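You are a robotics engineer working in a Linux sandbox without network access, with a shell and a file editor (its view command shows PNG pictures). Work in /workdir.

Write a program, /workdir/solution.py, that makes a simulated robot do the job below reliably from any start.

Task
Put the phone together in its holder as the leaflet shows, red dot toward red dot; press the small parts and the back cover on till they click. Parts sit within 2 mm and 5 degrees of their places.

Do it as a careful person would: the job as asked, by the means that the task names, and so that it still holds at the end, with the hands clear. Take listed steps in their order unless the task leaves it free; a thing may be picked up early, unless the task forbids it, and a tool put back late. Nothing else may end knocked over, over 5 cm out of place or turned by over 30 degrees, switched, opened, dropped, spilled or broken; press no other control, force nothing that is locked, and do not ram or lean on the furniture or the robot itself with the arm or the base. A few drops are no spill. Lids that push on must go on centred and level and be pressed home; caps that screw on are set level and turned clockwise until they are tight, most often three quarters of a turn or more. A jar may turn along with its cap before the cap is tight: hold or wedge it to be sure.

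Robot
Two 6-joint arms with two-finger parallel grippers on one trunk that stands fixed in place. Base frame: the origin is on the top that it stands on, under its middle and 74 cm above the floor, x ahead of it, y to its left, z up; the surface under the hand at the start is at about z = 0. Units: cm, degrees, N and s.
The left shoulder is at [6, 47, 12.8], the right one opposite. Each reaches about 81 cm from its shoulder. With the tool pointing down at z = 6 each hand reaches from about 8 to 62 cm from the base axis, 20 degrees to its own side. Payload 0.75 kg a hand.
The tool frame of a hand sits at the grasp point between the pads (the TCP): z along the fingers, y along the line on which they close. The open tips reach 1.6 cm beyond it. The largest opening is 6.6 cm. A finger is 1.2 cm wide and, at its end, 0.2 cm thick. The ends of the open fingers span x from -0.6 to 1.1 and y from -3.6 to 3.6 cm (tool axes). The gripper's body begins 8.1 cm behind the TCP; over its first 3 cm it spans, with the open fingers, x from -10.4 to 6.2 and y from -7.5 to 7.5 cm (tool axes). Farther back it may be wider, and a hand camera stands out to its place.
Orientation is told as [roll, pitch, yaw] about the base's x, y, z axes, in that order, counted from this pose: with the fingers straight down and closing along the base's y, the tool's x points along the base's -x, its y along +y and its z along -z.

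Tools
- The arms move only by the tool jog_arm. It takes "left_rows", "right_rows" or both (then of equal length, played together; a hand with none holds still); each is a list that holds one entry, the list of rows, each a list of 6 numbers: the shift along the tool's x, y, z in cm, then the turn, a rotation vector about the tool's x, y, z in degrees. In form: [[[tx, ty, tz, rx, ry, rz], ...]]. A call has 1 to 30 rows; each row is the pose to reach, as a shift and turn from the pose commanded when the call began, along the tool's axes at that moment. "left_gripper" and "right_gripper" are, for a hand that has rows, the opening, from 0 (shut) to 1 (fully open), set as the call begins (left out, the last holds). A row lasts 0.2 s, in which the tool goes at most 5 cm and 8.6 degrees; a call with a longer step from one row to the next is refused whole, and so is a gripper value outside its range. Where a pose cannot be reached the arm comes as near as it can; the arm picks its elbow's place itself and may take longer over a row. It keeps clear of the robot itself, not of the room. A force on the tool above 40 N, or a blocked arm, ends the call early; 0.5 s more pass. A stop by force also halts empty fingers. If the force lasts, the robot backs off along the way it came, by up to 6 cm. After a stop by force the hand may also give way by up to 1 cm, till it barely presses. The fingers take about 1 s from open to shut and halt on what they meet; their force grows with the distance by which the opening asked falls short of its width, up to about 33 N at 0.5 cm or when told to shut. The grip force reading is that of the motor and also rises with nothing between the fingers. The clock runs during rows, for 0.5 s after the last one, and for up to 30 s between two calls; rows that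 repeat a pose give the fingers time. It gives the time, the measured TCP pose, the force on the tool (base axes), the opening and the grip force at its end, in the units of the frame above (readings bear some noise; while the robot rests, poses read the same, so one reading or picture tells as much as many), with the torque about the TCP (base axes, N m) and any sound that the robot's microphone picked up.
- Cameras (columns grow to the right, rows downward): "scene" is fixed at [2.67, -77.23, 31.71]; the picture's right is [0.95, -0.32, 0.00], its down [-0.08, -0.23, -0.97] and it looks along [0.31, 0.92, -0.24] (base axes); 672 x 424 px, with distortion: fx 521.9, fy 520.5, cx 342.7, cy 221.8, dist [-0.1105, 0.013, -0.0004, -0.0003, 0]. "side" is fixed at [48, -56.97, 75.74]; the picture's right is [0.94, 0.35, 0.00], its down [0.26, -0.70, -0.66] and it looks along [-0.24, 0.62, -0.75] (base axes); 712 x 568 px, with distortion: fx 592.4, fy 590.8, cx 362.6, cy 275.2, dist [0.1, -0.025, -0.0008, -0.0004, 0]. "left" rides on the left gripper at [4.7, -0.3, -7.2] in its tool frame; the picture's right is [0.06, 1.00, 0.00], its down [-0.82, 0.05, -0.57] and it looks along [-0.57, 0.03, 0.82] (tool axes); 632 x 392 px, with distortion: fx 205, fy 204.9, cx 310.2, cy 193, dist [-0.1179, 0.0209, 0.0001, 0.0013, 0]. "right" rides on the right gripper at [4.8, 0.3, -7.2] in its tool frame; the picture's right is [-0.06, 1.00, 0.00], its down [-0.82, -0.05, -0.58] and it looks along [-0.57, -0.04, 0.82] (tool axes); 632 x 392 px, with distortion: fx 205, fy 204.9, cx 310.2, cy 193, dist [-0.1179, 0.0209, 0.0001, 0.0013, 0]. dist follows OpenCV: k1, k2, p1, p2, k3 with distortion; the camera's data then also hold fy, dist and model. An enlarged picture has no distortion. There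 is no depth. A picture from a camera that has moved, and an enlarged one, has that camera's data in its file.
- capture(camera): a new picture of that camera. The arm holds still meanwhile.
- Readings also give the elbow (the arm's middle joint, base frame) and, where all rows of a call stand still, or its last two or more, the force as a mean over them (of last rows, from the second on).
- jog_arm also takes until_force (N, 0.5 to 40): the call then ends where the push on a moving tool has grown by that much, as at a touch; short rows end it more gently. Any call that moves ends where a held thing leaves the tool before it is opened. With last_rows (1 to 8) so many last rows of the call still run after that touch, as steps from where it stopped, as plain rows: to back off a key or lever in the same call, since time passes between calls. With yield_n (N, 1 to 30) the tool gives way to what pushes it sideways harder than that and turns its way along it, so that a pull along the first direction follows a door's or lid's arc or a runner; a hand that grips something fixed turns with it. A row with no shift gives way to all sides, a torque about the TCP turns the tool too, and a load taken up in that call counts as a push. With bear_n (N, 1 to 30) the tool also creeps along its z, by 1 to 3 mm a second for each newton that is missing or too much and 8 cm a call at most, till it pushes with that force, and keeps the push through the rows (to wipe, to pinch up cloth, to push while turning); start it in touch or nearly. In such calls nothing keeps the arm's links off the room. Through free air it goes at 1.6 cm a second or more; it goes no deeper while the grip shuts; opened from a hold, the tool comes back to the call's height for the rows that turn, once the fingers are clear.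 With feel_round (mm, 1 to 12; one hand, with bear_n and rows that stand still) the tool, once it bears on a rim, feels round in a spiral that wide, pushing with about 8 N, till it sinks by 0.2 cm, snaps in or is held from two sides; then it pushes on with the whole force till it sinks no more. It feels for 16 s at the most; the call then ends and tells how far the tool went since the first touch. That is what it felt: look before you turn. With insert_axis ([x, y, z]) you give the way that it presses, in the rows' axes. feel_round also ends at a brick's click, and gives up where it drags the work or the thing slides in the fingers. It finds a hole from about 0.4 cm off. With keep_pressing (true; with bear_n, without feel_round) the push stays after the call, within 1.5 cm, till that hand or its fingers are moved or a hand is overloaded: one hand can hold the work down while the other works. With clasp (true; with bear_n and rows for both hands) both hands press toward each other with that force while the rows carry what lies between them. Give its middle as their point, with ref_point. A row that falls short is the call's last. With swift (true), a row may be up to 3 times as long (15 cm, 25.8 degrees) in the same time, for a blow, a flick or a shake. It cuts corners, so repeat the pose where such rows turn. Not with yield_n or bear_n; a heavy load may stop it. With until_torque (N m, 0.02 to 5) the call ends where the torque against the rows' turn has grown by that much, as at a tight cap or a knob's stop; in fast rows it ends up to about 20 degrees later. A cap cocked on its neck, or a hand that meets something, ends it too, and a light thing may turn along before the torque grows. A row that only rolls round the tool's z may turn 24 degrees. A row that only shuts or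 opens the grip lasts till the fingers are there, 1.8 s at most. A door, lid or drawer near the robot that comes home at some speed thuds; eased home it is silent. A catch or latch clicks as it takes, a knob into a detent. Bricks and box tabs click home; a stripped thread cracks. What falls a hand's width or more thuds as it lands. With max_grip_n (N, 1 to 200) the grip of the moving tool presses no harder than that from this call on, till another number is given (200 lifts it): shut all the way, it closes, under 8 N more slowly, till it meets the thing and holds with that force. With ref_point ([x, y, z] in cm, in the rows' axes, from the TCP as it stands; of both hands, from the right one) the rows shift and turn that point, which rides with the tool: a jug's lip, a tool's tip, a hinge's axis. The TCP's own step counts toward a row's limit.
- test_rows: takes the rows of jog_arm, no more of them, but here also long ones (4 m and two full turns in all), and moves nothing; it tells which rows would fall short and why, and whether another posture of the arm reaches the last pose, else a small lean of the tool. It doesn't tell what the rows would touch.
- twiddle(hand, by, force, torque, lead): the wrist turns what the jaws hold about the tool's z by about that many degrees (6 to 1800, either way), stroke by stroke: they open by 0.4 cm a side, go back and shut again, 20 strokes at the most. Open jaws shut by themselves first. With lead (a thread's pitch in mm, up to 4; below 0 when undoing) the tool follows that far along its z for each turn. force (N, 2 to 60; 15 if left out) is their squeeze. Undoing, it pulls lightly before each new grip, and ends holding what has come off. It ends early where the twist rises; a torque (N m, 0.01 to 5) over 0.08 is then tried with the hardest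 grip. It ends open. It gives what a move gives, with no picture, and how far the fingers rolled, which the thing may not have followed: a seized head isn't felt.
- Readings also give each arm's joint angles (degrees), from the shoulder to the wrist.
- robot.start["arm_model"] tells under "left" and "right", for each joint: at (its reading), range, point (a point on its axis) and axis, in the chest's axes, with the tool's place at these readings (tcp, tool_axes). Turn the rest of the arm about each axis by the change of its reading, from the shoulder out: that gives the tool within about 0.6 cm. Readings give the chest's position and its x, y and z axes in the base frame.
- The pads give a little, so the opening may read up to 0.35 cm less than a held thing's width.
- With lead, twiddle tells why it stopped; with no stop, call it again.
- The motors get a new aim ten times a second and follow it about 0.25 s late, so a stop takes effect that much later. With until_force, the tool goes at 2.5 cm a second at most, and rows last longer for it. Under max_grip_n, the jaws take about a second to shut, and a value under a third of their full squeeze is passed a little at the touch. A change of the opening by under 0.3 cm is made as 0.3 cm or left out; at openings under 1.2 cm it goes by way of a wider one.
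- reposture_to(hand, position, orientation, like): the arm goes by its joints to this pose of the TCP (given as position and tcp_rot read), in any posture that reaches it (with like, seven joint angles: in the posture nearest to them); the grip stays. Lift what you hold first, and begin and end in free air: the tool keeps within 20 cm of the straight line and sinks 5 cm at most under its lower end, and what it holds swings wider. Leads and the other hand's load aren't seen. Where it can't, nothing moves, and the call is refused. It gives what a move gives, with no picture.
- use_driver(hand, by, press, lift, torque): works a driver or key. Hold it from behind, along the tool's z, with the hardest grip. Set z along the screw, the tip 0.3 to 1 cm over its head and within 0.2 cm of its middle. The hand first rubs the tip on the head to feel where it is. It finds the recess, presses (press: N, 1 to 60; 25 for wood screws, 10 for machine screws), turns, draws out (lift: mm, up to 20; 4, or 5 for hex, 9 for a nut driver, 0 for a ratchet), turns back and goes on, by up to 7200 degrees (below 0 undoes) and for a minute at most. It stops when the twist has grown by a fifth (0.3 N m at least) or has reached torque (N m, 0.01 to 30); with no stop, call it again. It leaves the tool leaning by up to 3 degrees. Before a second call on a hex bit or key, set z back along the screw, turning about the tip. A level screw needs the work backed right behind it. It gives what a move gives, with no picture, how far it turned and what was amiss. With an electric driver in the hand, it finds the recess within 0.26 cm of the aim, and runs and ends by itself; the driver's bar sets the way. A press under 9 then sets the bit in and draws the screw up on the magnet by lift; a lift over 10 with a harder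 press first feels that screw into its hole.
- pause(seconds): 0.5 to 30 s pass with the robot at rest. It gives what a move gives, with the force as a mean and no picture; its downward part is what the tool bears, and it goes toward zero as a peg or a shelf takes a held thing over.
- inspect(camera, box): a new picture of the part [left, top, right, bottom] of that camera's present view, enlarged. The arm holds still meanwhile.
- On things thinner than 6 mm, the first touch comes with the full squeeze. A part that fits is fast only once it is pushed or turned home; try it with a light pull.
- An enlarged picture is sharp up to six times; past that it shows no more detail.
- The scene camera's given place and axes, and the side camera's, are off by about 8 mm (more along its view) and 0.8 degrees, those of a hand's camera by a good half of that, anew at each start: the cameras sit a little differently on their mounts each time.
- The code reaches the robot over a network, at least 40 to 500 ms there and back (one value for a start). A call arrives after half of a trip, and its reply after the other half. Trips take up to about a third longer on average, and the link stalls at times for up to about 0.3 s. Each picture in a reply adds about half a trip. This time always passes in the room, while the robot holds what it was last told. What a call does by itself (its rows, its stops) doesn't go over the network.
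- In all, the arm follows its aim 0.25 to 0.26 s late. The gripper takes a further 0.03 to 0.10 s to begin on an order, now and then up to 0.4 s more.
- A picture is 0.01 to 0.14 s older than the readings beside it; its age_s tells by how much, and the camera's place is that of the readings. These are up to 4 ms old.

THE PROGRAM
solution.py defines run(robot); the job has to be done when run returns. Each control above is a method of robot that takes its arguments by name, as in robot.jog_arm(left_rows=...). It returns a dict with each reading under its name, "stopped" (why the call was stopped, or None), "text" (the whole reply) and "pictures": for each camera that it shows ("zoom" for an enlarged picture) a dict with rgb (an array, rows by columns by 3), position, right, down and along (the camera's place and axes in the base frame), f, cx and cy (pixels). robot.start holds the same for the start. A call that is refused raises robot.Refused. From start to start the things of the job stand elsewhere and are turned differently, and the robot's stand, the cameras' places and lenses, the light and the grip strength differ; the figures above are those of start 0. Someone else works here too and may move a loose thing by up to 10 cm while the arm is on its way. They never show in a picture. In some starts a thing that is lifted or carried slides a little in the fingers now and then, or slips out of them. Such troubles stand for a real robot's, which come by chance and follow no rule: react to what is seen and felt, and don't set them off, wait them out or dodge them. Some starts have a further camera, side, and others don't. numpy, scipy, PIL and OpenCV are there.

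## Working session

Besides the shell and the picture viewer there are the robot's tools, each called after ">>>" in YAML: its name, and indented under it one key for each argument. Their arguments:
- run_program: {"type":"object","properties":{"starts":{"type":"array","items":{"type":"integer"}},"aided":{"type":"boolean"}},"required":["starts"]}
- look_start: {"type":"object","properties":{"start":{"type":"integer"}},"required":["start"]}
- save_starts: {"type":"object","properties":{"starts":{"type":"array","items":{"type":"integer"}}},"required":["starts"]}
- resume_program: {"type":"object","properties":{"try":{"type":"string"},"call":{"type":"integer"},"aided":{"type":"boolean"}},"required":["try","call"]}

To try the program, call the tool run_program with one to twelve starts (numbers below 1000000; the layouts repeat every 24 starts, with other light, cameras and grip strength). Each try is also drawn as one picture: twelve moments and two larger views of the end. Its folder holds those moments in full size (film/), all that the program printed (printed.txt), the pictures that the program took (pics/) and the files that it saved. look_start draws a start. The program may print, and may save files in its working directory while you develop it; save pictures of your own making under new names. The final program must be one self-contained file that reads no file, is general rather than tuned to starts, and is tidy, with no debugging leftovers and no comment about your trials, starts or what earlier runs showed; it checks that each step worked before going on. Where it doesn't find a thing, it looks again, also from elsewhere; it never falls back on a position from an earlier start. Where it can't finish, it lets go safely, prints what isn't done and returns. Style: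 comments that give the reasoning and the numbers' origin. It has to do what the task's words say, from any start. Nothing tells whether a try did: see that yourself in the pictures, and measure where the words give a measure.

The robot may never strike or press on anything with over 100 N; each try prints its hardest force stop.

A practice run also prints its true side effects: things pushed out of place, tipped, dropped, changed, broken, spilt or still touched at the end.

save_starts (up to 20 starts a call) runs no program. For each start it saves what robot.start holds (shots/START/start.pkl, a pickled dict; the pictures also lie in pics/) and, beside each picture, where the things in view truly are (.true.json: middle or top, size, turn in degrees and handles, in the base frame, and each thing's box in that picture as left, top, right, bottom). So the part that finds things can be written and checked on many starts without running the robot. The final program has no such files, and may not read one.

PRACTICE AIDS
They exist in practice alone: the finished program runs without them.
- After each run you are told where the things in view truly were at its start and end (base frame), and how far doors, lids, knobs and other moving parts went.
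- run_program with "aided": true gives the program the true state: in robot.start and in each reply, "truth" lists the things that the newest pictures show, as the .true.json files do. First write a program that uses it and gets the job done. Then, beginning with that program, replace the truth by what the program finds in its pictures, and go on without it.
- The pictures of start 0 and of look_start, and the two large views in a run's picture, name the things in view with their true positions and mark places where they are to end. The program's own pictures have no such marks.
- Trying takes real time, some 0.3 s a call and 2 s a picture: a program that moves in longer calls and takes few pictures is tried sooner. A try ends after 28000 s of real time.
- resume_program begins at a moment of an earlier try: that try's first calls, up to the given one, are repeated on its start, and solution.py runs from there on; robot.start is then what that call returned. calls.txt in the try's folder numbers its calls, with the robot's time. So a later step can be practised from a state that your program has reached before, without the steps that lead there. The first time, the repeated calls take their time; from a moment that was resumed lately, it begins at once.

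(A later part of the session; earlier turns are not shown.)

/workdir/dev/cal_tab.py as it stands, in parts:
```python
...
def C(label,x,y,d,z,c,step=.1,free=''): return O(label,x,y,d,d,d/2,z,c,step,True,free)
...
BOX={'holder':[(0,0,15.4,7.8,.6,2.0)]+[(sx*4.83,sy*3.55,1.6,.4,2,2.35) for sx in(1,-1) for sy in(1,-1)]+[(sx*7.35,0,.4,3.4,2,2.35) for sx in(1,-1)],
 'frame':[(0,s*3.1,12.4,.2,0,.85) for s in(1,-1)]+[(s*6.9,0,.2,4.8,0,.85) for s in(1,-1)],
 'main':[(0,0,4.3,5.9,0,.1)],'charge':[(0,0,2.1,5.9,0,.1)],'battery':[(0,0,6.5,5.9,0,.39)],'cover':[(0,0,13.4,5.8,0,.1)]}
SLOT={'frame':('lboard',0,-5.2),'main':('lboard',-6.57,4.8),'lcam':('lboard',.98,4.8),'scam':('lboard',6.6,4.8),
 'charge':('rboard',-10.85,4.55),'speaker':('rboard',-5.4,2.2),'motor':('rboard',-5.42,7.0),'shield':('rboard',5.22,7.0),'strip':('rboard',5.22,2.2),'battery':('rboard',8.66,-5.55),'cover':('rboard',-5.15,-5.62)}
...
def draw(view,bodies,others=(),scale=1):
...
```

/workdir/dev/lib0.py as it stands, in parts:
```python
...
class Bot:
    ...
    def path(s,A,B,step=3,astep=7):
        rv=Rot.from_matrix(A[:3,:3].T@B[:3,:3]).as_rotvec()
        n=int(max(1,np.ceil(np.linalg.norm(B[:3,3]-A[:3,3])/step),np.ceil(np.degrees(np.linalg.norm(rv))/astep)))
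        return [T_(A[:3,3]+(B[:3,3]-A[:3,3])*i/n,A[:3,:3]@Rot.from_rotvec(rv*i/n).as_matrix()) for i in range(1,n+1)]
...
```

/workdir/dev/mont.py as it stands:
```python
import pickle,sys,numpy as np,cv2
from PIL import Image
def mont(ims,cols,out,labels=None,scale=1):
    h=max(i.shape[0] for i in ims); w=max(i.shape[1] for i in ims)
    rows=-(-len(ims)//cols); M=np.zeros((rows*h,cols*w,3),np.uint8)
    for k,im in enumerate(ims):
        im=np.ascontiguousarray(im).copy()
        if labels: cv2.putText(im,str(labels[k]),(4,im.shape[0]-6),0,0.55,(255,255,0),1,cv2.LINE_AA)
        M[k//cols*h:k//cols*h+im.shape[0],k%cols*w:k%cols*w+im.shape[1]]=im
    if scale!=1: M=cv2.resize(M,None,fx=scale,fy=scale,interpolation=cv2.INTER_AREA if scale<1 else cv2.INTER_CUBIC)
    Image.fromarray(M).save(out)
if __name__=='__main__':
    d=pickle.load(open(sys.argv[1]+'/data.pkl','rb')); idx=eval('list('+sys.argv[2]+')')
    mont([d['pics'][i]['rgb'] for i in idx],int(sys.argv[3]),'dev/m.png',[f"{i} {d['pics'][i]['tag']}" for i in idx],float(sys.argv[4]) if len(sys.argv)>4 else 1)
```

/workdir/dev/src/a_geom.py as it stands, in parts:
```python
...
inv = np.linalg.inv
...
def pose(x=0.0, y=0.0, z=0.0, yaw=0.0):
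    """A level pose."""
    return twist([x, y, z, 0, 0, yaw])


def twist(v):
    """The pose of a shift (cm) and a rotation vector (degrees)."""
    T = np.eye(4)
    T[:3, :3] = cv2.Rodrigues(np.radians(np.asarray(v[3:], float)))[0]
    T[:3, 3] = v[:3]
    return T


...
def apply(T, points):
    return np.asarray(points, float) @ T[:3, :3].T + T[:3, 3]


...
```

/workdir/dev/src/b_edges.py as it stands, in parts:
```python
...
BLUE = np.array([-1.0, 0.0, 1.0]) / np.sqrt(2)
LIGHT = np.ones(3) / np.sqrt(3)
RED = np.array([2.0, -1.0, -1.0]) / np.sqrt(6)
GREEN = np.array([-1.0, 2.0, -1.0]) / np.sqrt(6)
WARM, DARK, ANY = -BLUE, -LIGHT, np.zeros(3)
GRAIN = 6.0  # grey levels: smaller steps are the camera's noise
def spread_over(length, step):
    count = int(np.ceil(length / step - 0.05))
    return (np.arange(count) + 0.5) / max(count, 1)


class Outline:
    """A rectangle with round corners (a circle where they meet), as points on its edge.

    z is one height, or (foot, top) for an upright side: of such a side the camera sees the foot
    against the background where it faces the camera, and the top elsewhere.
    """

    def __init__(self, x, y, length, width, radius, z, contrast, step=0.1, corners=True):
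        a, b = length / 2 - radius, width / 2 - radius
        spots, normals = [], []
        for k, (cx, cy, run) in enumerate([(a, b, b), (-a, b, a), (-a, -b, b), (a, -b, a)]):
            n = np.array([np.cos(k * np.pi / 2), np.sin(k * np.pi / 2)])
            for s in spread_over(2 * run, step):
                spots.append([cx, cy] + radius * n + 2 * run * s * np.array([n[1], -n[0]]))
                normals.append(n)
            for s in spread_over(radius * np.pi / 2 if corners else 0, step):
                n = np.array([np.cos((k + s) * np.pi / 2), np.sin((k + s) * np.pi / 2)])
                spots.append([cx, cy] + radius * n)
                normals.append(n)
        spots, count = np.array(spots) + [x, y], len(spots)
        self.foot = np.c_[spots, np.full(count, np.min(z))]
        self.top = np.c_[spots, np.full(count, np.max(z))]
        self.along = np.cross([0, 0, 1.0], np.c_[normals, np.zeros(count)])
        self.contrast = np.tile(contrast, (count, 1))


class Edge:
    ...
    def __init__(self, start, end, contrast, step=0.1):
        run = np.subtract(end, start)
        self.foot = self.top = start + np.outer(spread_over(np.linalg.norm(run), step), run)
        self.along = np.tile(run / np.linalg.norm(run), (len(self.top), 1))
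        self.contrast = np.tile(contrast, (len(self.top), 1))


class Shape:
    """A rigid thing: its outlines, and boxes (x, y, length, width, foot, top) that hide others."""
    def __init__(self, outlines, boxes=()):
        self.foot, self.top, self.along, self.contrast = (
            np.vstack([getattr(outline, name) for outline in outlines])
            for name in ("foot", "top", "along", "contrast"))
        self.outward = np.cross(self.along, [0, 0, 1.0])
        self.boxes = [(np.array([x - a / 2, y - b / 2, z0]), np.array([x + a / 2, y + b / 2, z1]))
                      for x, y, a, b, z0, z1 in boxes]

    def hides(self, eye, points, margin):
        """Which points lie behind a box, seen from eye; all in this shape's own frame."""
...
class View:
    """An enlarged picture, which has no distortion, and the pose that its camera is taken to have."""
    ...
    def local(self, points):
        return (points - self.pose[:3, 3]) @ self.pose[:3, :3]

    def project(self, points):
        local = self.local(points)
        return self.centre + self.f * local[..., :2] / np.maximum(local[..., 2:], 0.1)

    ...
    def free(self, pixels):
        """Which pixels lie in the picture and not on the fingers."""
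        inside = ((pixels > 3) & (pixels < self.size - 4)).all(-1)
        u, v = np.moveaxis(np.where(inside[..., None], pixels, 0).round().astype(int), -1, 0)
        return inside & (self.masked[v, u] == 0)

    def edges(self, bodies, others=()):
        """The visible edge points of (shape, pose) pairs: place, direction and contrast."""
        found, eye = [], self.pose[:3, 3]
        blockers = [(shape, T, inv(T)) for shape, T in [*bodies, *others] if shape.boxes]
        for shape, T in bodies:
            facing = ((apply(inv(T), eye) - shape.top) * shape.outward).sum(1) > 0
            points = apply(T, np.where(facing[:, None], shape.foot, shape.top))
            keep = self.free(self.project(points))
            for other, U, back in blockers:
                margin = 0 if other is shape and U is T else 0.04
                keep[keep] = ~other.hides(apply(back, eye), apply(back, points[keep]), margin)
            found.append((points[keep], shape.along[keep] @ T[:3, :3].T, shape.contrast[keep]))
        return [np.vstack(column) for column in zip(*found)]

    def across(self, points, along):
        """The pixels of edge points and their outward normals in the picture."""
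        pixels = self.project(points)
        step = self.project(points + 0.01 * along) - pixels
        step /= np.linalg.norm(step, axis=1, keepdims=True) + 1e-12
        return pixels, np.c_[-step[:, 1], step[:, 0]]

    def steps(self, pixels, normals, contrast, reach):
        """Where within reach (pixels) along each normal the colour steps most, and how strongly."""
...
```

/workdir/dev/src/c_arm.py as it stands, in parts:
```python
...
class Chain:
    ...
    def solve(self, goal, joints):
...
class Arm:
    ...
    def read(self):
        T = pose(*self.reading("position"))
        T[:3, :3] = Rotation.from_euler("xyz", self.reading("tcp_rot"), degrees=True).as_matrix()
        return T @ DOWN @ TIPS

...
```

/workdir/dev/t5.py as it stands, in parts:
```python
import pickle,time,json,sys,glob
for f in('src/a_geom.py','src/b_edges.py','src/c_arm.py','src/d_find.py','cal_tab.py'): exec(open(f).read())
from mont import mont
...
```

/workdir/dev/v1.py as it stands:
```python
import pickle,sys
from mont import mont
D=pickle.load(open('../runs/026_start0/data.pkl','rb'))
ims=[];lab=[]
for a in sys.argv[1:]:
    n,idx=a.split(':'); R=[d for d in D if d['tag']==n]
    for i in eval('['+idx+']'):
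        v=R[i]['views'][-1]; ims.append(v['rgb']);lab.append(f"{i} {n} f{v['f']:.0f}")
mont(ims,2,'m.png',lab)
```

View /workdir/dev/m1.png

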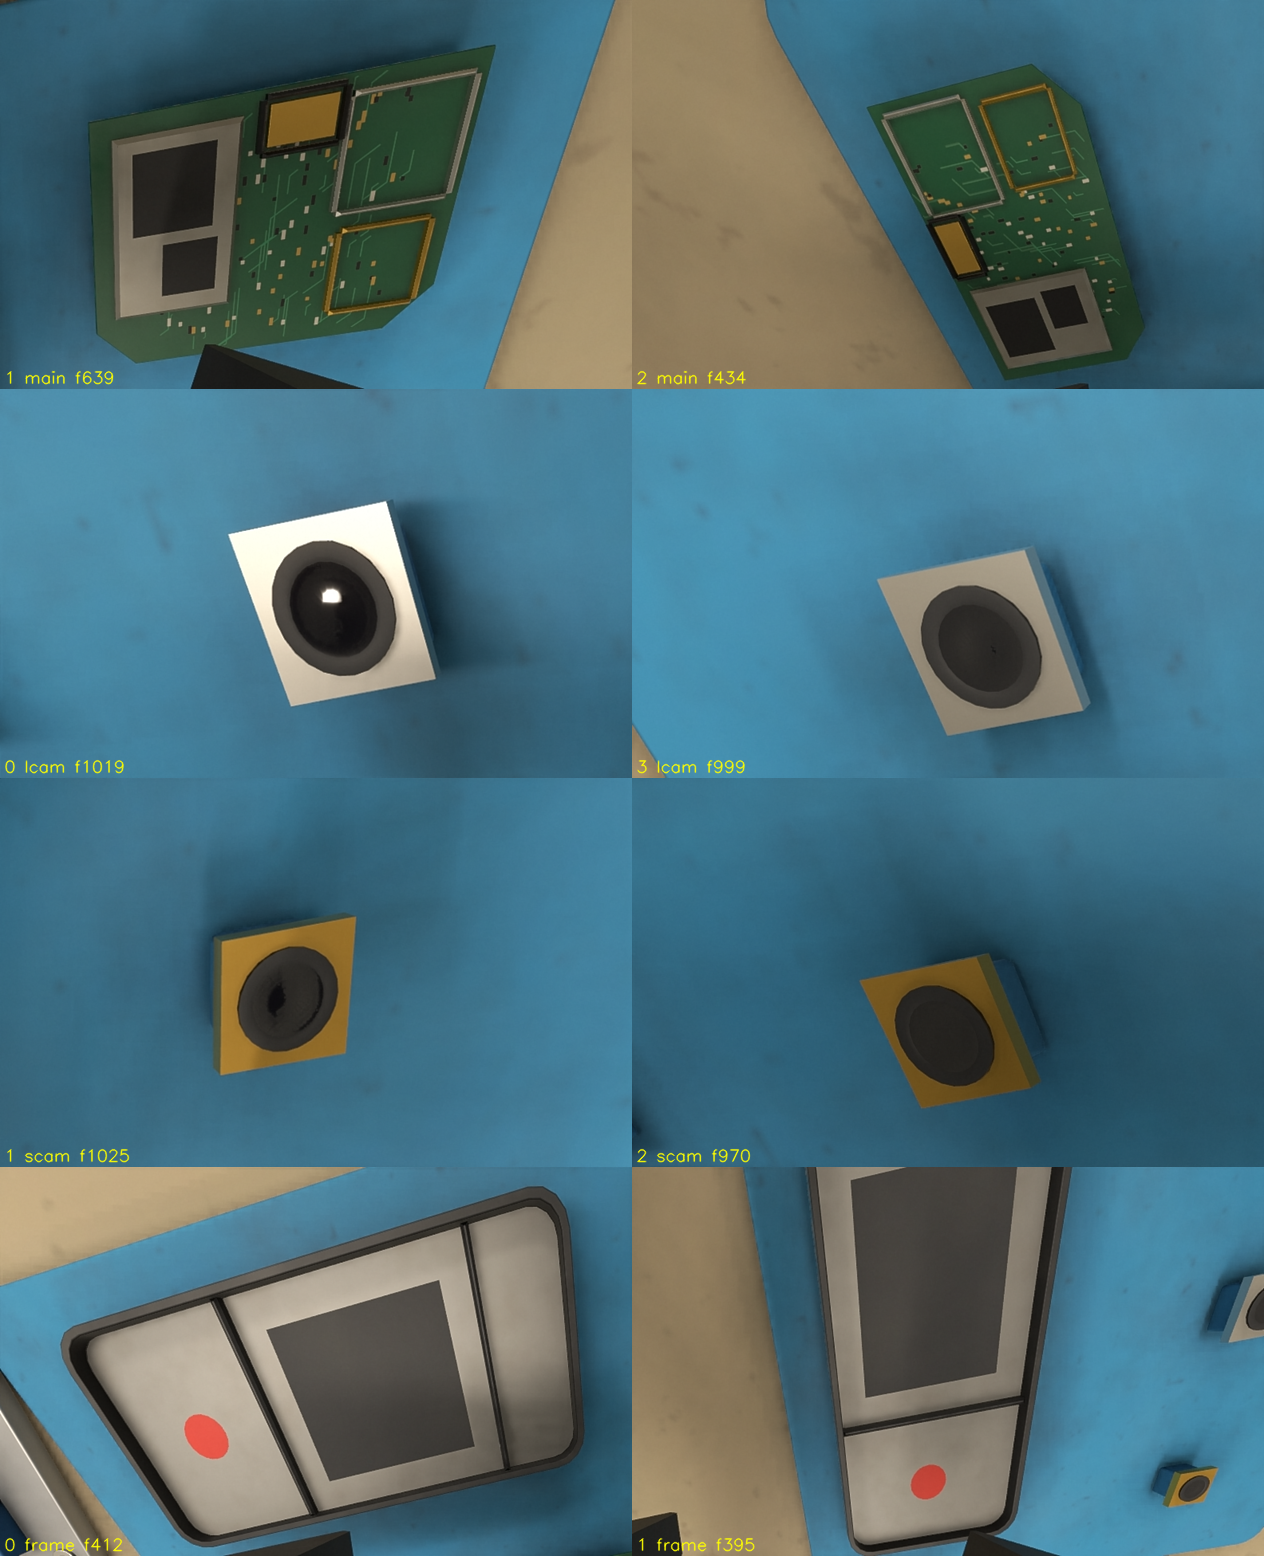

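View /workdir/dev/m.png

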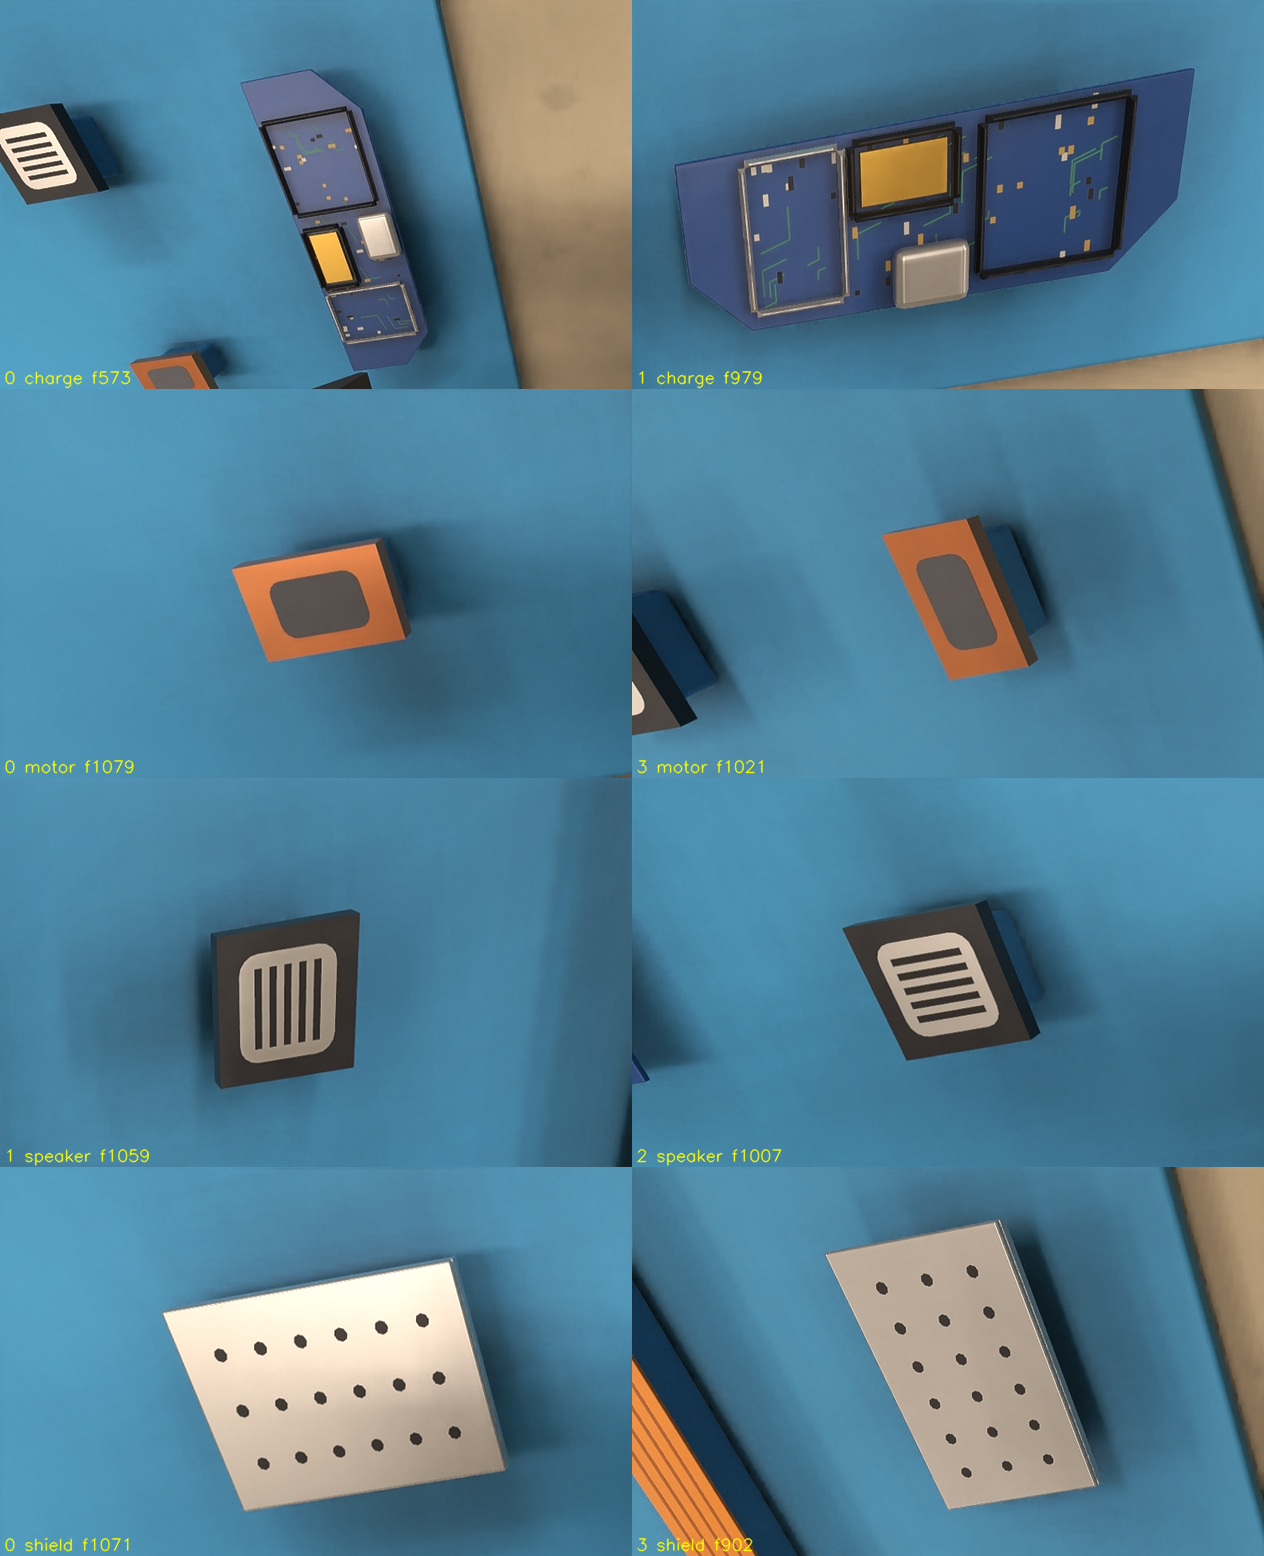

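```bash
cd /workdir/dev; python3 v1.py strip:0,3 battery:0,1 cover:0,2 end:0,3
```

```text
(no output)
```

View /workdir/dev/m.png

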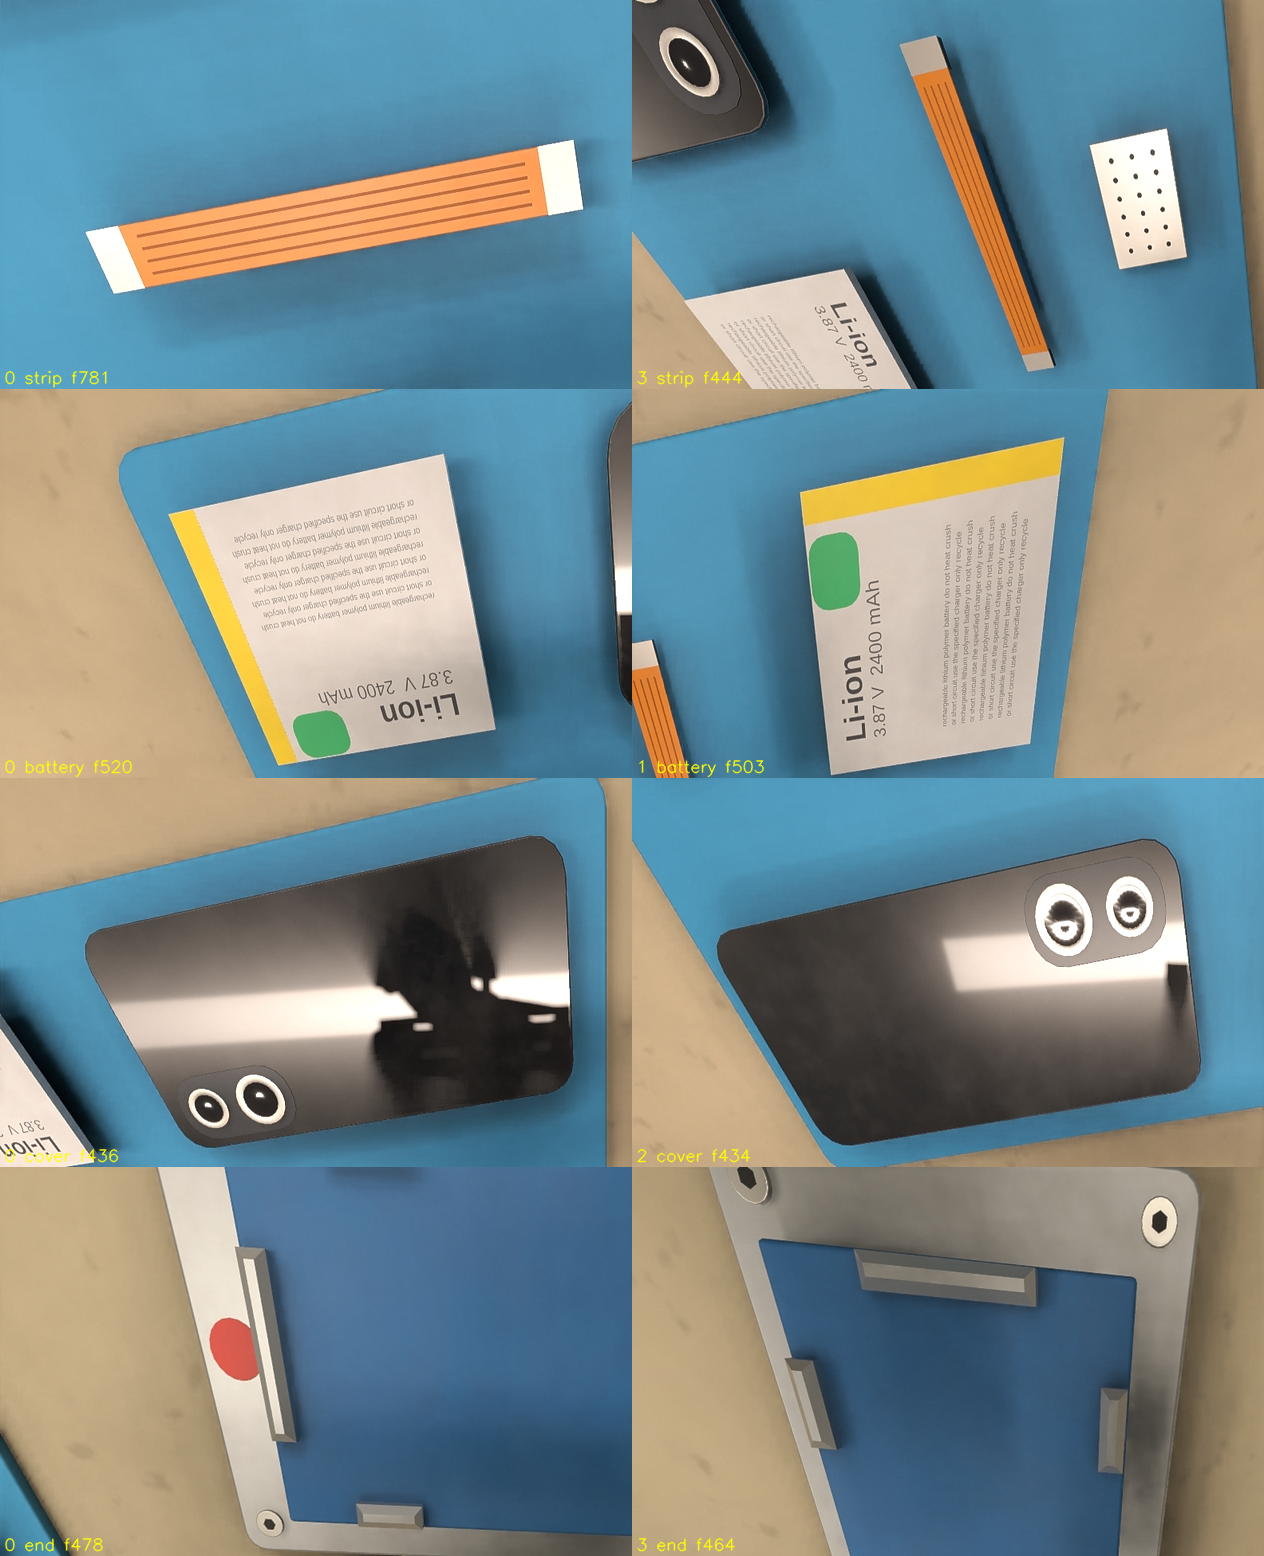

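```bash
cd /workdir/dev; python3 - <<'E'
s=open('src/b_edges.py').read()
s=s.replace('''    z is one height, or (foot, top) for an upright side: of such a side the camera sees the foot
    against the background where it faces the camera, and the top elsewhere.
''','''    z is one height, or two for an upright side: the height of the edge that shows on the sides
    that face the camera, and on the others. That is (foot, top) for a block, (top, foot) for a pit.
''').replace('''        self.foot = np.c_[spots, np.full(count, np.min(z))]
        self.top = np.c_[spots, np.full(count, np.max(z))]
''','''        self.near, self.far = (np.c_[spots, np.full(count, height)] for height in np.resize(z, 2))
''').replace('self.foot = self.top = start','self.near = self.far = start').replace('len(self.top)','len(self.far)').replace('self.foot, self.top, self.along','self.near, self.far, self.along').replace('("foot", "top", "along"','("near", "far", "along"').replace('shape.top','shape.far').replace('shape.foot','shape.near')
open('src/b_edges.py','w').write(s)
E
cat > cal_m.py <<'E'
import pickle,time,json,sys,os
for f in('src/a_geom.py','src/b_edges.py'): exec(open(f).read())
from mont import mont
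np.set_printoptions(precision=3,suppress=True,linewidth=200)
P={}; FIX=set()
def model(V):
    def p(n,v):
        if n not in P: P[n]=v
        return V.get(n,P[n])
    M={}; R=lambda x,y,l,w,r,z,c,s=.1,k=True:(x,y,l,w,r,z,c,s,k); C=lambda x,y,d,z,c,s=.1:(x,y,d,d,d/2,z,c,s,True)
    two=(1,-1); hz=p('h.z',2.); hb=p('h.base',.6); ht=p('h.top',2.35)
    M['holder']=[R(0,0,p('h.l',15.4),p('h.w',7.8),.1,(hb,hz),BLUE,.25,False),C(p('h.dx',8.6),0,p('h.dd',1.3),hb,RED,.15),
      R(0,0,p('h.bl',19),p('h.bw',10.3),.6,(0,p('h.bz',.55)),BLUE,.4,False),
      *[C(a*p('h.sx',8.7),b*p('h.sy',4.3),p('h.sd',.33),p('h.sz',.63),DARK,.12) for a in two for b in two],
      *[R(a*p('h.px',4.83),b*p('h.py',3.55),p('h.pl',1.8),p('h.pw',.6),0,(hz,p('h.pz',2.1)),WARM,.15,False) for a in two for b in two],
      *[R(a*p('h.ex',7.35),0,p('h.pw',.6),p('h.el',3.6),0,(hz,p('h.pz',2.1)),WARM,.15,False) for a in two],
      *[R(a*p('h.px',4.83),b*p('h.py',3.55),p('h.ptl',1.4),p('h.ptw',.2),0,ht,LIGHT,.15,False) for a in two for b in two],
      *[R(a*p('h.ex',7.35),0,p('h.ptw',.2),p('h.etl',3.2),0,ht,LIGHT,.15,False) for a in two]]
    M['lboard']=[R(0,0,21,20,p('b.r',.8),(p('b.f',0.),p('b.z',.4)),BLUE,.4)]; M['rboard']=[R(0,0,27,20,p('b.r',.8),(p('b.f',0.),p('b.z',.4)),BLUE,.4)]
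    fz=p('f.z',.85); ff=p('f.floor',.2)
    M['frame']=[R(0,0,p('f.l',14),p('f.w',6.4),p('f.r',.9),(0,fz),DARK,.2),R(p('f.px',-1),0,p('f.pl',5),p('f.pw',4.2),0,ff,DARK,.2),C(p('f.dx',4.7),0,p('f.dd',1.3),ff,RED,.15),
      R(0,0,p('f.il',13.6),p('f.iw',6),p('f.ir',.7),(fz,ff),LIGHT,.2),*[R(p(f'f.r{i}',x),0,p('f.rw',.2),5.6,0,(ff,p('f.rz',.4)),DARK,.2,False) for i,x in enumerate((-4.5,2.35))]]
    def socket(k,x,y,l,w,z0,c): 
        x,y,l,w=p(k+'x',x),p(k+'y',y),p(k+'l',l),p(k+'w',w); t=p('s.t',.1); h=p(k+'h',.1)
        return [R(x,y,l+2*t,w+2*t,.12,(z0,z0+h),c,.12,False),R(x,y,l,w,.05,(z0+p(k+'hi',.05),z0),-c,.12,False)]
    mz=p('m.z',.1); mb=p('m.bz',.25)
    M['main']=[R(0,0,p('m.l',4.3),p('m.w',5.9),.7,(p('m.f',0.),mz),ANY,.15,False),R(p('m.c1x',-1.03),p('m.c1y',-1.6),p('m.c1l',1.3),p('m.c1w',1.3),0,mb,DARK),R(p('m.c2x',.29),p('m.c2y',-1.3),p('m.c2l',.9),p('m.c2w',.9),0,mb,DARK),
      R(p('m.gx',-1.66),p('m.gy',.32),p('g.l',.6),p('g.w',1.),0,p('m.gz',.15),WARM),R(p('m.bx',-.38),p('m.by',-1.59),p('m.bl',3.),p('m.bw',2.),0,(mz,p('m.bz2',.15)),RED,.15),
      *socket('m.L',-1.04,1.91,1.66,1.66,mz,RED),*socket('m.S',.88,1.91,1.36,1.36,mz,RED)]
    cz=p('c.z',.1)
    M['charge']=[R(0,0,p('c.l',2.1),p('c.w',5.9),.65,(p('c.f',0.),cz),ANY,.12,False),R(p('c.gx',.52),p('c.gy',.31),p('g.l',.6),p('g.w',1.),0,p('c.gz',.15),WARM),R(p('c.ux',-.69),p('c.uy',.08),p('c.ul',.64),p('c.uw',.84),.1,(p('c.uf',.15),p('c.uz',.3)),WARM,.1,False),
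      *socket('c.M',.05,1.65,1.66,1.06,cz,WARM),*socket('c.S',.03,-1.43,1.66,1.56,cz,DARK)]
    for n,k,a,b,h in(('lcam','L',1.6,1.6,.3),('scam','S',1.3,1.3,.3),('motor','M',1.6,1.,.3),('speaker','K',1.6,1.5,.35),('battery','B',6.5,5.9,.4),('shield','D',3.2,2.2,.12)):
        a,b,h=p(k+'.l',a),p(k+'.w',b),p(k+'.z',h); s=.2 if k=='B' else .1
        M[n]=[R(0,0,a,b,0,h,ANY,s),R(0,0,a,b,0,(p(k+'.f',-.1 if k=='D' else 0.),h),ANY,s)]
    M['lcam']+=[C(0,0,p('L.d',1.25),(P['L.z'] if 'L.z' not in V else V['L.z'],p('L.t',.36)),DARK)]; M['scam']+=[C(0,0,p('S.d',1.),(p('S.z',.3),p('S.t',.36)),DARK)]
    M['motor']+=[R(0,0,p('M.ml',1.),p('M.mw',.6),p('M.mr',.2),p('M.z',.3),-RED)]; M['speaker']+=[R(0,0,p('K.ml',1.1),p('K.mw',1.05),p('K.mr',.2),p('K.z',.35),LIGHT)]
    M['shield']+=[C(i*p('D.hx',.46),j*p('D.hy',.6),p('D.hd',.14),p('D.z',.12),DARK,.12) for i in(-2.5,-1.5,-.5,.5,1.5,2.5) for j in(-1,0,1)]
    M['battery']+=[R(p('B.l',6.5)/2-p('B.b',.6)/2,0,p('B.b',.6),p('B.w',5.9),0,p('B.z',.4),WARM,.2),R(p('B.gx',1.65),p('B.gy',2.3),p('B.gl',1.5),p('B.gw',1.2),p('B.gr',.45),p('B.z',.4),GREEN)]
    M['strip']=[R(0,0,p('T.ol',7.5),p('T.w',1.),0,p('T.z',.08),WARM,.15),*[R(a*(p('T.ol',7.5)+p('T.l',8.7))/4,0,(p('T.l',8.7)-p('T.ol',7.5))/2,p('T.w',1.),0,p('T.ez',.08),ANY) for a in two]]
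    M['cover']=[R(0,0,p('V.l',14),p('V.w',6.4),p('V.r',.9),(p('V.f',0.),p('V.z',.1)),WARM,.2),C(p('V.x1',3.62),p('V.y',1.88),p('V.d1',1.64),p('V.lz',.2),LIGHT),C(p('V.x1',3.62),p('V.y',1.88),p('V.e1',1.1),p('V.lz',.2),DARK),
       C(p('V.x2',5.53),p('V.y',1.88),p('V.d2',1.36),p('V.lz',.2),LIGHT),C(p('V.x2',5.53),p('V.y',1.88),p('V.e2',.9),p('V.lz',.2),DARK)]
    W={'lboard':pose(32.4,30.8,0,-76.7),'rboard':pose(p('W.rx',30.2),p('W.ry',-21.2),0,p('W.ra',-85.1)),'holder':pose(p('W.hx',28.5),p('W.hy',9.),0,p('W.ha',-91.1))}
    for n,(b,x,y) in SLOT.items(): W[n]=W[b]@pose(p(f'W.{n}.x',x),p(f'W.{n}.y',y),1.4,p(f'W.{n}.a',0.))
    return M,W
exec(open('cal_tab.py').read())
P.update(json.load(open('params.json')) if os.path.exists('params.json') else {}); M,W=model({})
FIX={'W.rx','W.ry','W.ra'}
def points(o,o0):
    x,y,l,w,r,z,c,s,k=o; l0,w0,r0=o0[2:5]; a,b=l/2-r,w/2-r; a0,b0=l0/2-r0,w0/2-r0; S=[];N=[]
    for q,(cx,cy,run,run0) in enumerate([(a,b,b,b0),(-a,b,a,a0),(-a,-b,b,b0),(a,-b,a,a0)]):
        n=np.array([np.cos(q*np.pi/2),np.sin(q*np.pi/2)]); t=spread_over(2*run0,s)[:,None]
        S.append([cx,cy]+r*n+2*run*t*np.array([n[1],-n[0]])); N.append(np.tile(n,(len(t),1)))
        t=(q+spread_over(r0*np.pi/2 if k else 0,s))*np.pi/2; n=np.c_[np.cos(t),np.sin(t)]; S.append([cx,cy]+r*n); N.append(n)
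    S=np.vstack(S)+[x,y]; z=np.resize(z,2)
    return np.c_[S,np.full(len(S),z[0]),S,np.full(len(S),z[1]),np.vstack(N),np.zeros(len(S)),np.tile(c,(len(S),1))]
def cloud(V,M0):
    M,W=model(V); out=[];own=[]
    for n in M:
        for j,(o,o0) in enumerate(zip(M[n],M0[n])):
            A=points(o,o0); A[:,:3]=apply(W[n],A[:,:3]); A[:,3:6]=apply(W[n],A[:,3:6]); A[:,6:9]=A[:,6:9]@W[n][:3,:3].T; out.append(A); own+=[(n,j)]*len(A)
    return np.vstack(out),own
D=pickle.load(open('../runs/026_start0/data.pkl','rb')); D=[d for d in D if d['q']>.5]
for d in D:
    d['vs']=[]
    for u in d['views']:
        v=View.__new__(View); v.__dict__.update(u); v.rgb=v.rgb.astype('f4'); v.size=np.array(v.rgb.shape[1::-1]); d['vs'].append(v)
if os.path.exists('poses.pkl'):
    for d,ps in zip(D,pickle.load(open('poses.pkl','rb'))):
        for v,T in zip(d['vs'],ps): v.pose=T
SITE=lambda n:SLOT[n][0] if n in SLOT else n
if __name__=='__main__':
  P0=dict(P)
  for reach in eval(sys.argv[1]):
    M,W=model({}); A,own=cloud({},M); names=[k for k in P if k not in FIX]; site=np.array([SITE(o[0]) for o in own]); thing=np.array([o[0] for o in own])
    dA=np.stack([(cloud({k:P[k]+1e-3},M)[0][:,:6]-A[:,:6])/1e-3 for k in names],-1).astype('f4')
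    n=len(names); H=np.zeros((n+6*len(D),)*2); g=np.zeros(len(H)); stats=np.zeros((len(A),3)); SH={t:Shape([Outline(0,0,1,1,0,0,ANY)],BOX[t]) for t in BOX}
    for i,d in enumerate(D):
        piv=d['vs'][0].pose
        for v in d['vs']:
            eye=v.pose[:3,3]; face=((eye-A[:,3:6])*A[:,6:9]).sum(1)>0; X=np.where(face[:,None],A[:,:3],A[:,3:6])
            k=v.free(v.project(X))&(v.local(X)[:,2]>3)&((site==d['site'])|((site!='rboard')&(d['site']!='rboard')&(v.f<200)))
            for t,sh in SH.items(): k[k]=~sh.hides(apply(inv(W[t]),eye),apply(inv(W[t]),X[k]),0)
            L=v.local(X); scale=v.f/L[:,2]
            k&=(scale>25)|np.array([o[1]==0 and o[0] in('lboard','rboard','holder','frame','cover','battery') for o in own])
            X=X[k];L=L[k]; px,nn=v.across(X,np.cross([0,0,1.],A[k,6:9])); off,st=v.steps(px,nn,A[k,9:],reach if v.f>200 else min(reach,4))
            pull=(np.c_[nn,-(nn*L[:,:2]).sum(1)/L[:,2]]*v.f/L[:,2:])@v.pose[:3,:3].T
            J=np.c_[np.einsum('nc,ncp->np',pull,np.where(face[k,None,None],dA[k,:3],dA[k,3:])),pull,np.radians(np.cross(X-piv[:3,3],pull))]
            w=np.clip((st-GRAIN)/(3*GRAIN),0,1)/(1+(off/max(.5,reach/4))**2)**2
            ix=np.r_[:n,n+6*i:n+6*i+6]; H[np.ix_(ix,ix)]+=J.T@(w[:,None]*J); g[ix]+=J.T@(w*off)
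            stats[k]+=np.c_[np.ones(len(off)),(abs(off)<1)&(st>GRAIN),w]
    pri=np.r_[[1/(3 if k.startswith('W.h') else .3)**2 for k in names],np.tile([1,1,1,1,1,1],len(D))]
    H+=np.diag(pri); g[:n]-=pri[:n]*np.array([P[k]-P0[k] for k in names]); x=np.linalg.solve(H,g); sd=np.sqrt(np.diag(inv(H)))
    for k,dx in zip(names,x): P[k]+=dx
    for i,d in enumerate(D):
        c=pose(*d['vs'][0].pose[:3,3]); m=c@twist(x[n+6*i:n+6*i+6])@inv(c)
        for v in d['vs']: v.pose=inv(m)@v.pose
    print(reach,'share',stats[:,1].sum()/stats[:,0].sum(),'max step',abs(x[:n]).max())
  json.dump(P,open('params.json','w')); pickle.dump([[v.pose for v in d['vs']] for d in D],open('poses.pkl','wb'))
  last='';line=''
  for k,s in zip(names,sd):
    if k.split('.')[0]!=last: print(line); last=k.split('.')[0]; line=last+': '
    line+=f"{k[len(last)+1:]}={P[k]:.3f}{'?' if s>.01 else ''} "
  print(line)
  for t in M: print(t,[int(100*stats[m,1].sum()/max(1,stats[m,0].sum())) for j in range(len(M[t])) for m in [np.array([o==(t,j) for o in own])]])
E
rm -f params.json poses.pkl; time python3 cal_m.py "[10,8,6,6,5,4,4,3,3,2,2,2]"
```

```text
10 share 0.5184105328785712 max step 0.3568051186940673
8 share 0.7984159427695452 max step 0.22935818857054135
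6 share 0.845243543641713 max step 0.5644164334427443
6 share 0.8571789580086763 max step 0.9231758782347365
5 share 0.889928727713871 max step 0.8887504900007938
4 share 0.9058807010975125 max step 0.3459947662968644
4 share 0.8735335523228531 max step 0.24756979117133324
3 share 0.9180059419374459 max step 0.20654330013026478
3 share 0.8683927804039536 max step 0.106248610329877
2 share 0.8975173210161663 max step 0.1568806010056992
2 share 0.8592011822174788 max step 0.09460172853260071
2 share 0.9042988051388016 max step 0.07503349099508175

h: z=2.000? base=0.774? top=2.457? l=15.400? w=7.800? dx=8.629? dd=1.278 bl=19.117? bw=10.339? bz=0.704? sx=8.677? sy=4.286 sd=0.318 sz=0.915? px=4.793? py=3.531 pl=1.802 pw=0.616 pz=2.261? ex=7.327? el=3.594? ptl=1.400 ptw=0.215 etl=3.194 
b: r=0.854? f=0.117? z=0.325? 
f: z=0.696? floor=0.161? l=14.040? w=6.375? r=0.909? px=-1.103 pl=5.000 pw=4.199 dx=4.599 dd=1.288 il=13.563? iw=5.947 ir=0.733? r0=-4.506 rw=0.200 rz=0.487? r1=2.297 
m: z=0.007? bz=0.157? l=4.308? w=5.866? f=-0.019? c1x=-0.949 c1y=-1.625? c1l=1.299 c1w=1.301 c2x=0.351 c2y=-1.325? c2l=0.901 c2w=0.902 gx=-1.642? gy=0.323? 
g: l=0.610 w=1.009? 
m: gz=0.079? bx=-0.359 by=-1.592? bl=2.997? bw=2.009? bz2=0.087? Lx=-0.998 Ly=1.890? Ll=1.668? Lw=1.689? 
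s: t=0.087 
m: Lh=0.133? Lhi=0.105? Sx=0.903 Sy=1.873? Sl=1.358 Sw=1.362 Sh=0.107? Shi=0.101? 
c: z=0.089? l=2.058 w=5.861 f=-0.048? gx=0.520? gy=0.310? gz=0.150? ux=-0.675 uy=0.011 ul=0.714? uw=0.890? uf=0.217? uz=0.203? Mx=0.051 My=1.615 Ml=1.670 Mw=1.066 Mh=0.014? Mhi=0.019? Sx=0.058 Sy=-1.421 Sl=1.654 Sw=1.562 Sh=0.054? Shi=0.033? 
L: l=1.610 w=1.611 z=0.247? f=-0.067? 
S: l=1.312 w=1.312 z=0.242? f=-0.068? 
M: l=1.612 w=1.011 z=0.238? f=-0.060? 
K: l=1.606 w=1.508 z=0.263? f=-0.056? 
B: l=6.530 w=5.868? z=0.283? f=-0.033? 
D: l=3.197 w=2.201 z=0.025? f=0.020? 
L: d=1.206 t=0.346? 
S: d=0.981 t=0.344? 
M: ml=1.009 mw=0.606 mr=0.164 
K: ml=1.155 mw=1.057 mr=0.220 
D: hx=0.461 hy=0.601 hd=0.129 
B: b=0.600? gx=1.650? gy=2.300? gl=1.500? gw=1.200? gr=0.450? 
T: ol=7.510 w=1.011 z=-0.048? l=8.738 ez=-0.033? 
V: l=14.001 w=6.386 r=0.935 f=-0.004? z=0.006? x1=3.606 y=1.850 d1=1.607 lz=0.149? e1=1.129 x2=5.508 d2=1.307 e2=0.917 
W: hx=29.052? hy=8.764? ha=-87.444? frame.x=0.046 frame.y=-5.213 frame.a=-0.004? main.x=-6.577 main.y=4.762? main.a=-0.005? lcam.x=1.033 lcam.y=4.783 lcam.a=-0.026? scam.x=6.627 scam.y=4.783 scam.a=0.115? charge.x=-10.801 charge.y=4.591 charge.a=0.029? speaker.x=-5.396 speaker.y=2.198 speaker.a=-0.063? motor.x=-5.396 motor.y=7.004 motor.a=-0.034? shield.x=5.203 shield.y=6.994 shield.a=0.015? strip.x=5.204 strip.y=2.194 strip.a=-0.010? battery.x=8.608 battery.y=-5.613? battery.a=0.023? cover.x=-5.202 cover.y=-5.618 cover.a=-0.006? 
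holder [0, 100, 71, 100, 100, 100, 96, 49, 50, 65, 44, 41, 42, 97, 88, 79, 97, 97, 98]
lboard [98]
rboard [98]
frame [59, 100, 100, 97, 96, 96]
main [79, 100, 100, 50, 64, 77, 86, 98, 99]
charge [63, 0, 87, 83, 80, 63, 58]
lcam [99, 89, 100]
scam [95, 86, 95]
motor [98, 91, 98]
speaker [92, 98, 100]
battery [99, 94, 100, 0]
shield [98, 98, 98, 98, 97, 98, 98, 95, 98, 98, 97, 98, 98, 97, 98, 98, 97, 98, 98, 97]
strip [99, 100, 100]
cover [86, 100, 89, 100, 87]
real	0m42.816s
user	0m51.875s
sys	0m1.039s
```

```bash
cd /workdir/dev; python3 - <<'E'
s=open('cal_m.py').read()
s=s.replace("(0,fz),DARK,.2)","(p('f.f',0.),fz),ANY,.2)")
s=s.replace("FIX={'W.rx','W.ry','W.ra'}","FIX={'W.rx','W.ry','W.ra','L.f','M.f'}\ndef boxes():\n    g=P.get; return {'holder':[(0,0,g('h.l')-.03,g('h.w')-.03,g('h.base'),g('h.z')-.02)]+[(a*g('h.px'),b*g('h.py'),1.5,.3,g('h.z'),g('h.top')-.1) for a in(1,-1) for b in(1,-1)]+[(a*g('h.ex'),0,.3,3.3,g('h.z'),g('h.top')-.1) for a in(1,-1)],\n 'frame':[(0,a*3.08,12.4,.16,0,g('f.z')-.02) for a in(1,-1)]+[(a*6.89,0,.16,4.8,0,g('f.z')-.02) for a in(1,-1)],'battery':[(0,0,6.4,5.8,0,g('B.z')-.03)],'cover':[(0,0,13.4,5.8,0,g('V.z')-.03)]}")
s=s.replace("BOX[t]) for t in BOX}","b) for t,b in boxes().items()}")
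open('cal_m.py','w').write(s)
import json
P=json.load(open('params.json'))
for k in list(P):
    a,b=k.split('.',1)
    if a!='W' and (b in('z','f','t','bz','bz2','gz','uf','uz','ez','lz','floor','rz','base','top','sz','pz')) and k not in('s.t','c.gz','h.z'): P[k]+=.06
P['L.f']=P['M.f']=0; P['c.gz']=.13; P['h.z']=2.2
json.dump(P,open('params.json','w'))
E
time python3 cal_m.py "[10,8,6,5,4,4,3,3,2,2,2,2]"
```

```text
10 share 0.6613196773963315 max step 0.1356158516079493
8 share 0.8443831889453712 max step 0.1443883756768664
6 share 0.8747894340704634 max step 0.10831991741349278
5 share 0.8922138500179404 max step 0.034984404347682845
4 share 0.9000951987498428 max step 0.04753738485033157
4 share 0.9036657681940701 max step 0.025806766606855176
3 share 0.9144130384000287 max step 0.023548552521608906
3 share 0.9132958364031699 max step 0.023589320916884295
2 share 0.9175826149425287 max step 0.03361304302882935
2 share 0.9164975667570529 max step 0.025516156818866233
2 share 0.9161414282892493 max step 0.02112061858301896
2 share 0.9161429340994792 max step 0.017506287380640775

h: z=1.996? base=0.867? top=2.543? l=15.320? w=7.726? dx=8.628? dd=1.277 bl=19.112? bw=10.332? bz=0.799? sx=8.678? sy=4.285 sd=0.319 sz=1.005? px=4.794 py=3.531 pl=1.792 pw=0.596 pz=2.361? ex=7.328? el=3.589 ptl=1.400 ptw=0.216 etl=3.195 
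b: r=0.857? f=0.187? z=0.395 
f: z=0.769 floor=0.212 l=14.045 w=6.413 r=0.951 px=-1.105 pl=5.007 pw=4.205 dx=4.607 dd=1.290 il=13.583 iw=5.955 ir=0.736? r0=-4.513 rw=0.199 rz=0.539? r1=2.300 
m: z=0.062 bz=0.234 l=4.289 w=5.852 f=0.027 c1x=-0.945 c1y=-1.655 c1l=1.298 c1w=1.300 c2x=0.355 c2y=-1.356 c2l=0.901 c2w=0.901 gx=-1.630 gy=0.296 
g: l=0.607 w=1.009 
m: gz=0.135? bx=-0.349 by=-1.597 bl=3.014? bw=1.995? bz2=0.126? Lx=-0.986 Ly=1.853 Ll=1.674 Lw=1.674? 
s: t=0.079 
m: Lh=0.158? Lhi=0.122? Sx=0.914 Sy=1.847 Sl=1.372 Sw=1.371 Sh=0.118 Shi=0.116 
c: z=0.064 l=2.048 w=5.870 f=0.081 gx=0.551 gy=0.293 gz=0.130 ux=-0.654 uy=-0.004 ul=0.697 uw=0.887 uf=0.265? uz=0.275? Mx=0.072 My=1.601 Ml=1.662 Mw=1.071 Mh=0.118 Mhi=0.102 Sx=0.080 Sy=-1.437 Sl=1.666 Sw=1.575 Sh=0.089 Shi=0.096 
L: l=1.610 w=1.611 z=0.313 
S: l=1.312 w=1.312 z=0.311 f=0.000 
M: l=1.612 w=1.011 z=0.301 
K: l=1.607 w=1.509 z=0.330 f=0.011 
B: l=6.529 w=5.874 z=0.361 f=0.364 
D: l=3.197 w=2.201 z=0.093 f=0.089 
L: d=1.206 t=0.412 
S: d=0.981 t=0.414 
M: ml=1.009 mw=0.606 mr=0.164 
K: ml=1.156 mw=1.057 mr=0.221 
D: hx=0.460 hy=0.601 hd=0.129 
B: b=0.609 gx=1.654 gy=2.300 gl=1.499 gw=1.198 gr=0.416? 
T: ol=7.509 w=1.011 z=0.022 l=8.737 ez=0.038 
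V: l=14.000 w=6.385 r=0.935 f=0.068 z=0.076 x1=3.606 y=1.849 d1=1.607 lz=0.220 e1=1.129 x2=5.507 d2=1.306 e2=0.917 
W: hx=29.011? hy=8.756? ha=-87.637? frame.x=0.046 frame.y=-5.204 frame.a=-0.013? main.x=-6.584 main.y=4.796 main.a=0.040? lcam.x=1.033 lcam.y=4.789 lcam.a=-0.044? scam.x=6.628 scam.y=4.788 scam.a=0.112? charge.x=-10.826 charge.y=4.606 charge.a=0.024? speaker.x=-5.396 speaker.y=2.198 speaker.a=-0.046? motor.x=-5.398 motor.y=7.005 motor.a=-0.040? shield.x=5.203 shield.y=6.994 shield.a=0.015? strip.x=5.203 strip.y=2.195 strip.a=-0.008? battery.x=8.607 battery.y=-5.615 battery.a=0.017? cover.x=-5.202 cover.y=-5.619 cover.a=-0.008? 
f: f=0.142? 
holder [81, 96, 71, 100, 100, 100, 100, 59, 50, 49, 34, 44, 60, 97, 88, 80, 97, 97, 98]
lboard [97]
rboard [95]
frame [91, 99, 100, 97, 93, 96]
main [92, 100, 100, 100, 71, 76, 80, 95, 95]
charge [69, 100, 90, 76, 72, 92, 97]
lcam [99, 89, 100]
scam [95, 86, 95]
motor [98, 91, 98]
speaker [92, 98, 100]
battery [99, 99, 100, 100]
shield [98, 98, 98, 98, 97, 98, 98, 95, 98, 98, 97, 98, 98, 97, 98, 98, 97, 98, 98, 97]
strip [99, 100, 100]
cover [86, 100, 89, 99, 87]
real	0m42.466s
user	0m51.962s
sys	0m0.869s
```

```bash
cd /workdir/dev; cat > v2.py <<'E'
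import sys; sys.argv=['x','[]']; __name__='m'
exec(open('cal_m.py').read())
M,W=model({}); B=boxes(); ims=[]
def sh(n): return Shape([Outline(*o) for o in M[n]],B.get(n,()))
R=[d for d in D if d['tag']=='end']
for d in (R[0],R[3]):
    v=d['vs'][-1]; im=draw(v,[(sh('holder'),W['holder'])],scale=2); ims.append(im)
mont(ims,1,'m.png')
E
python3 v2.py
```

```text
(no output)
```

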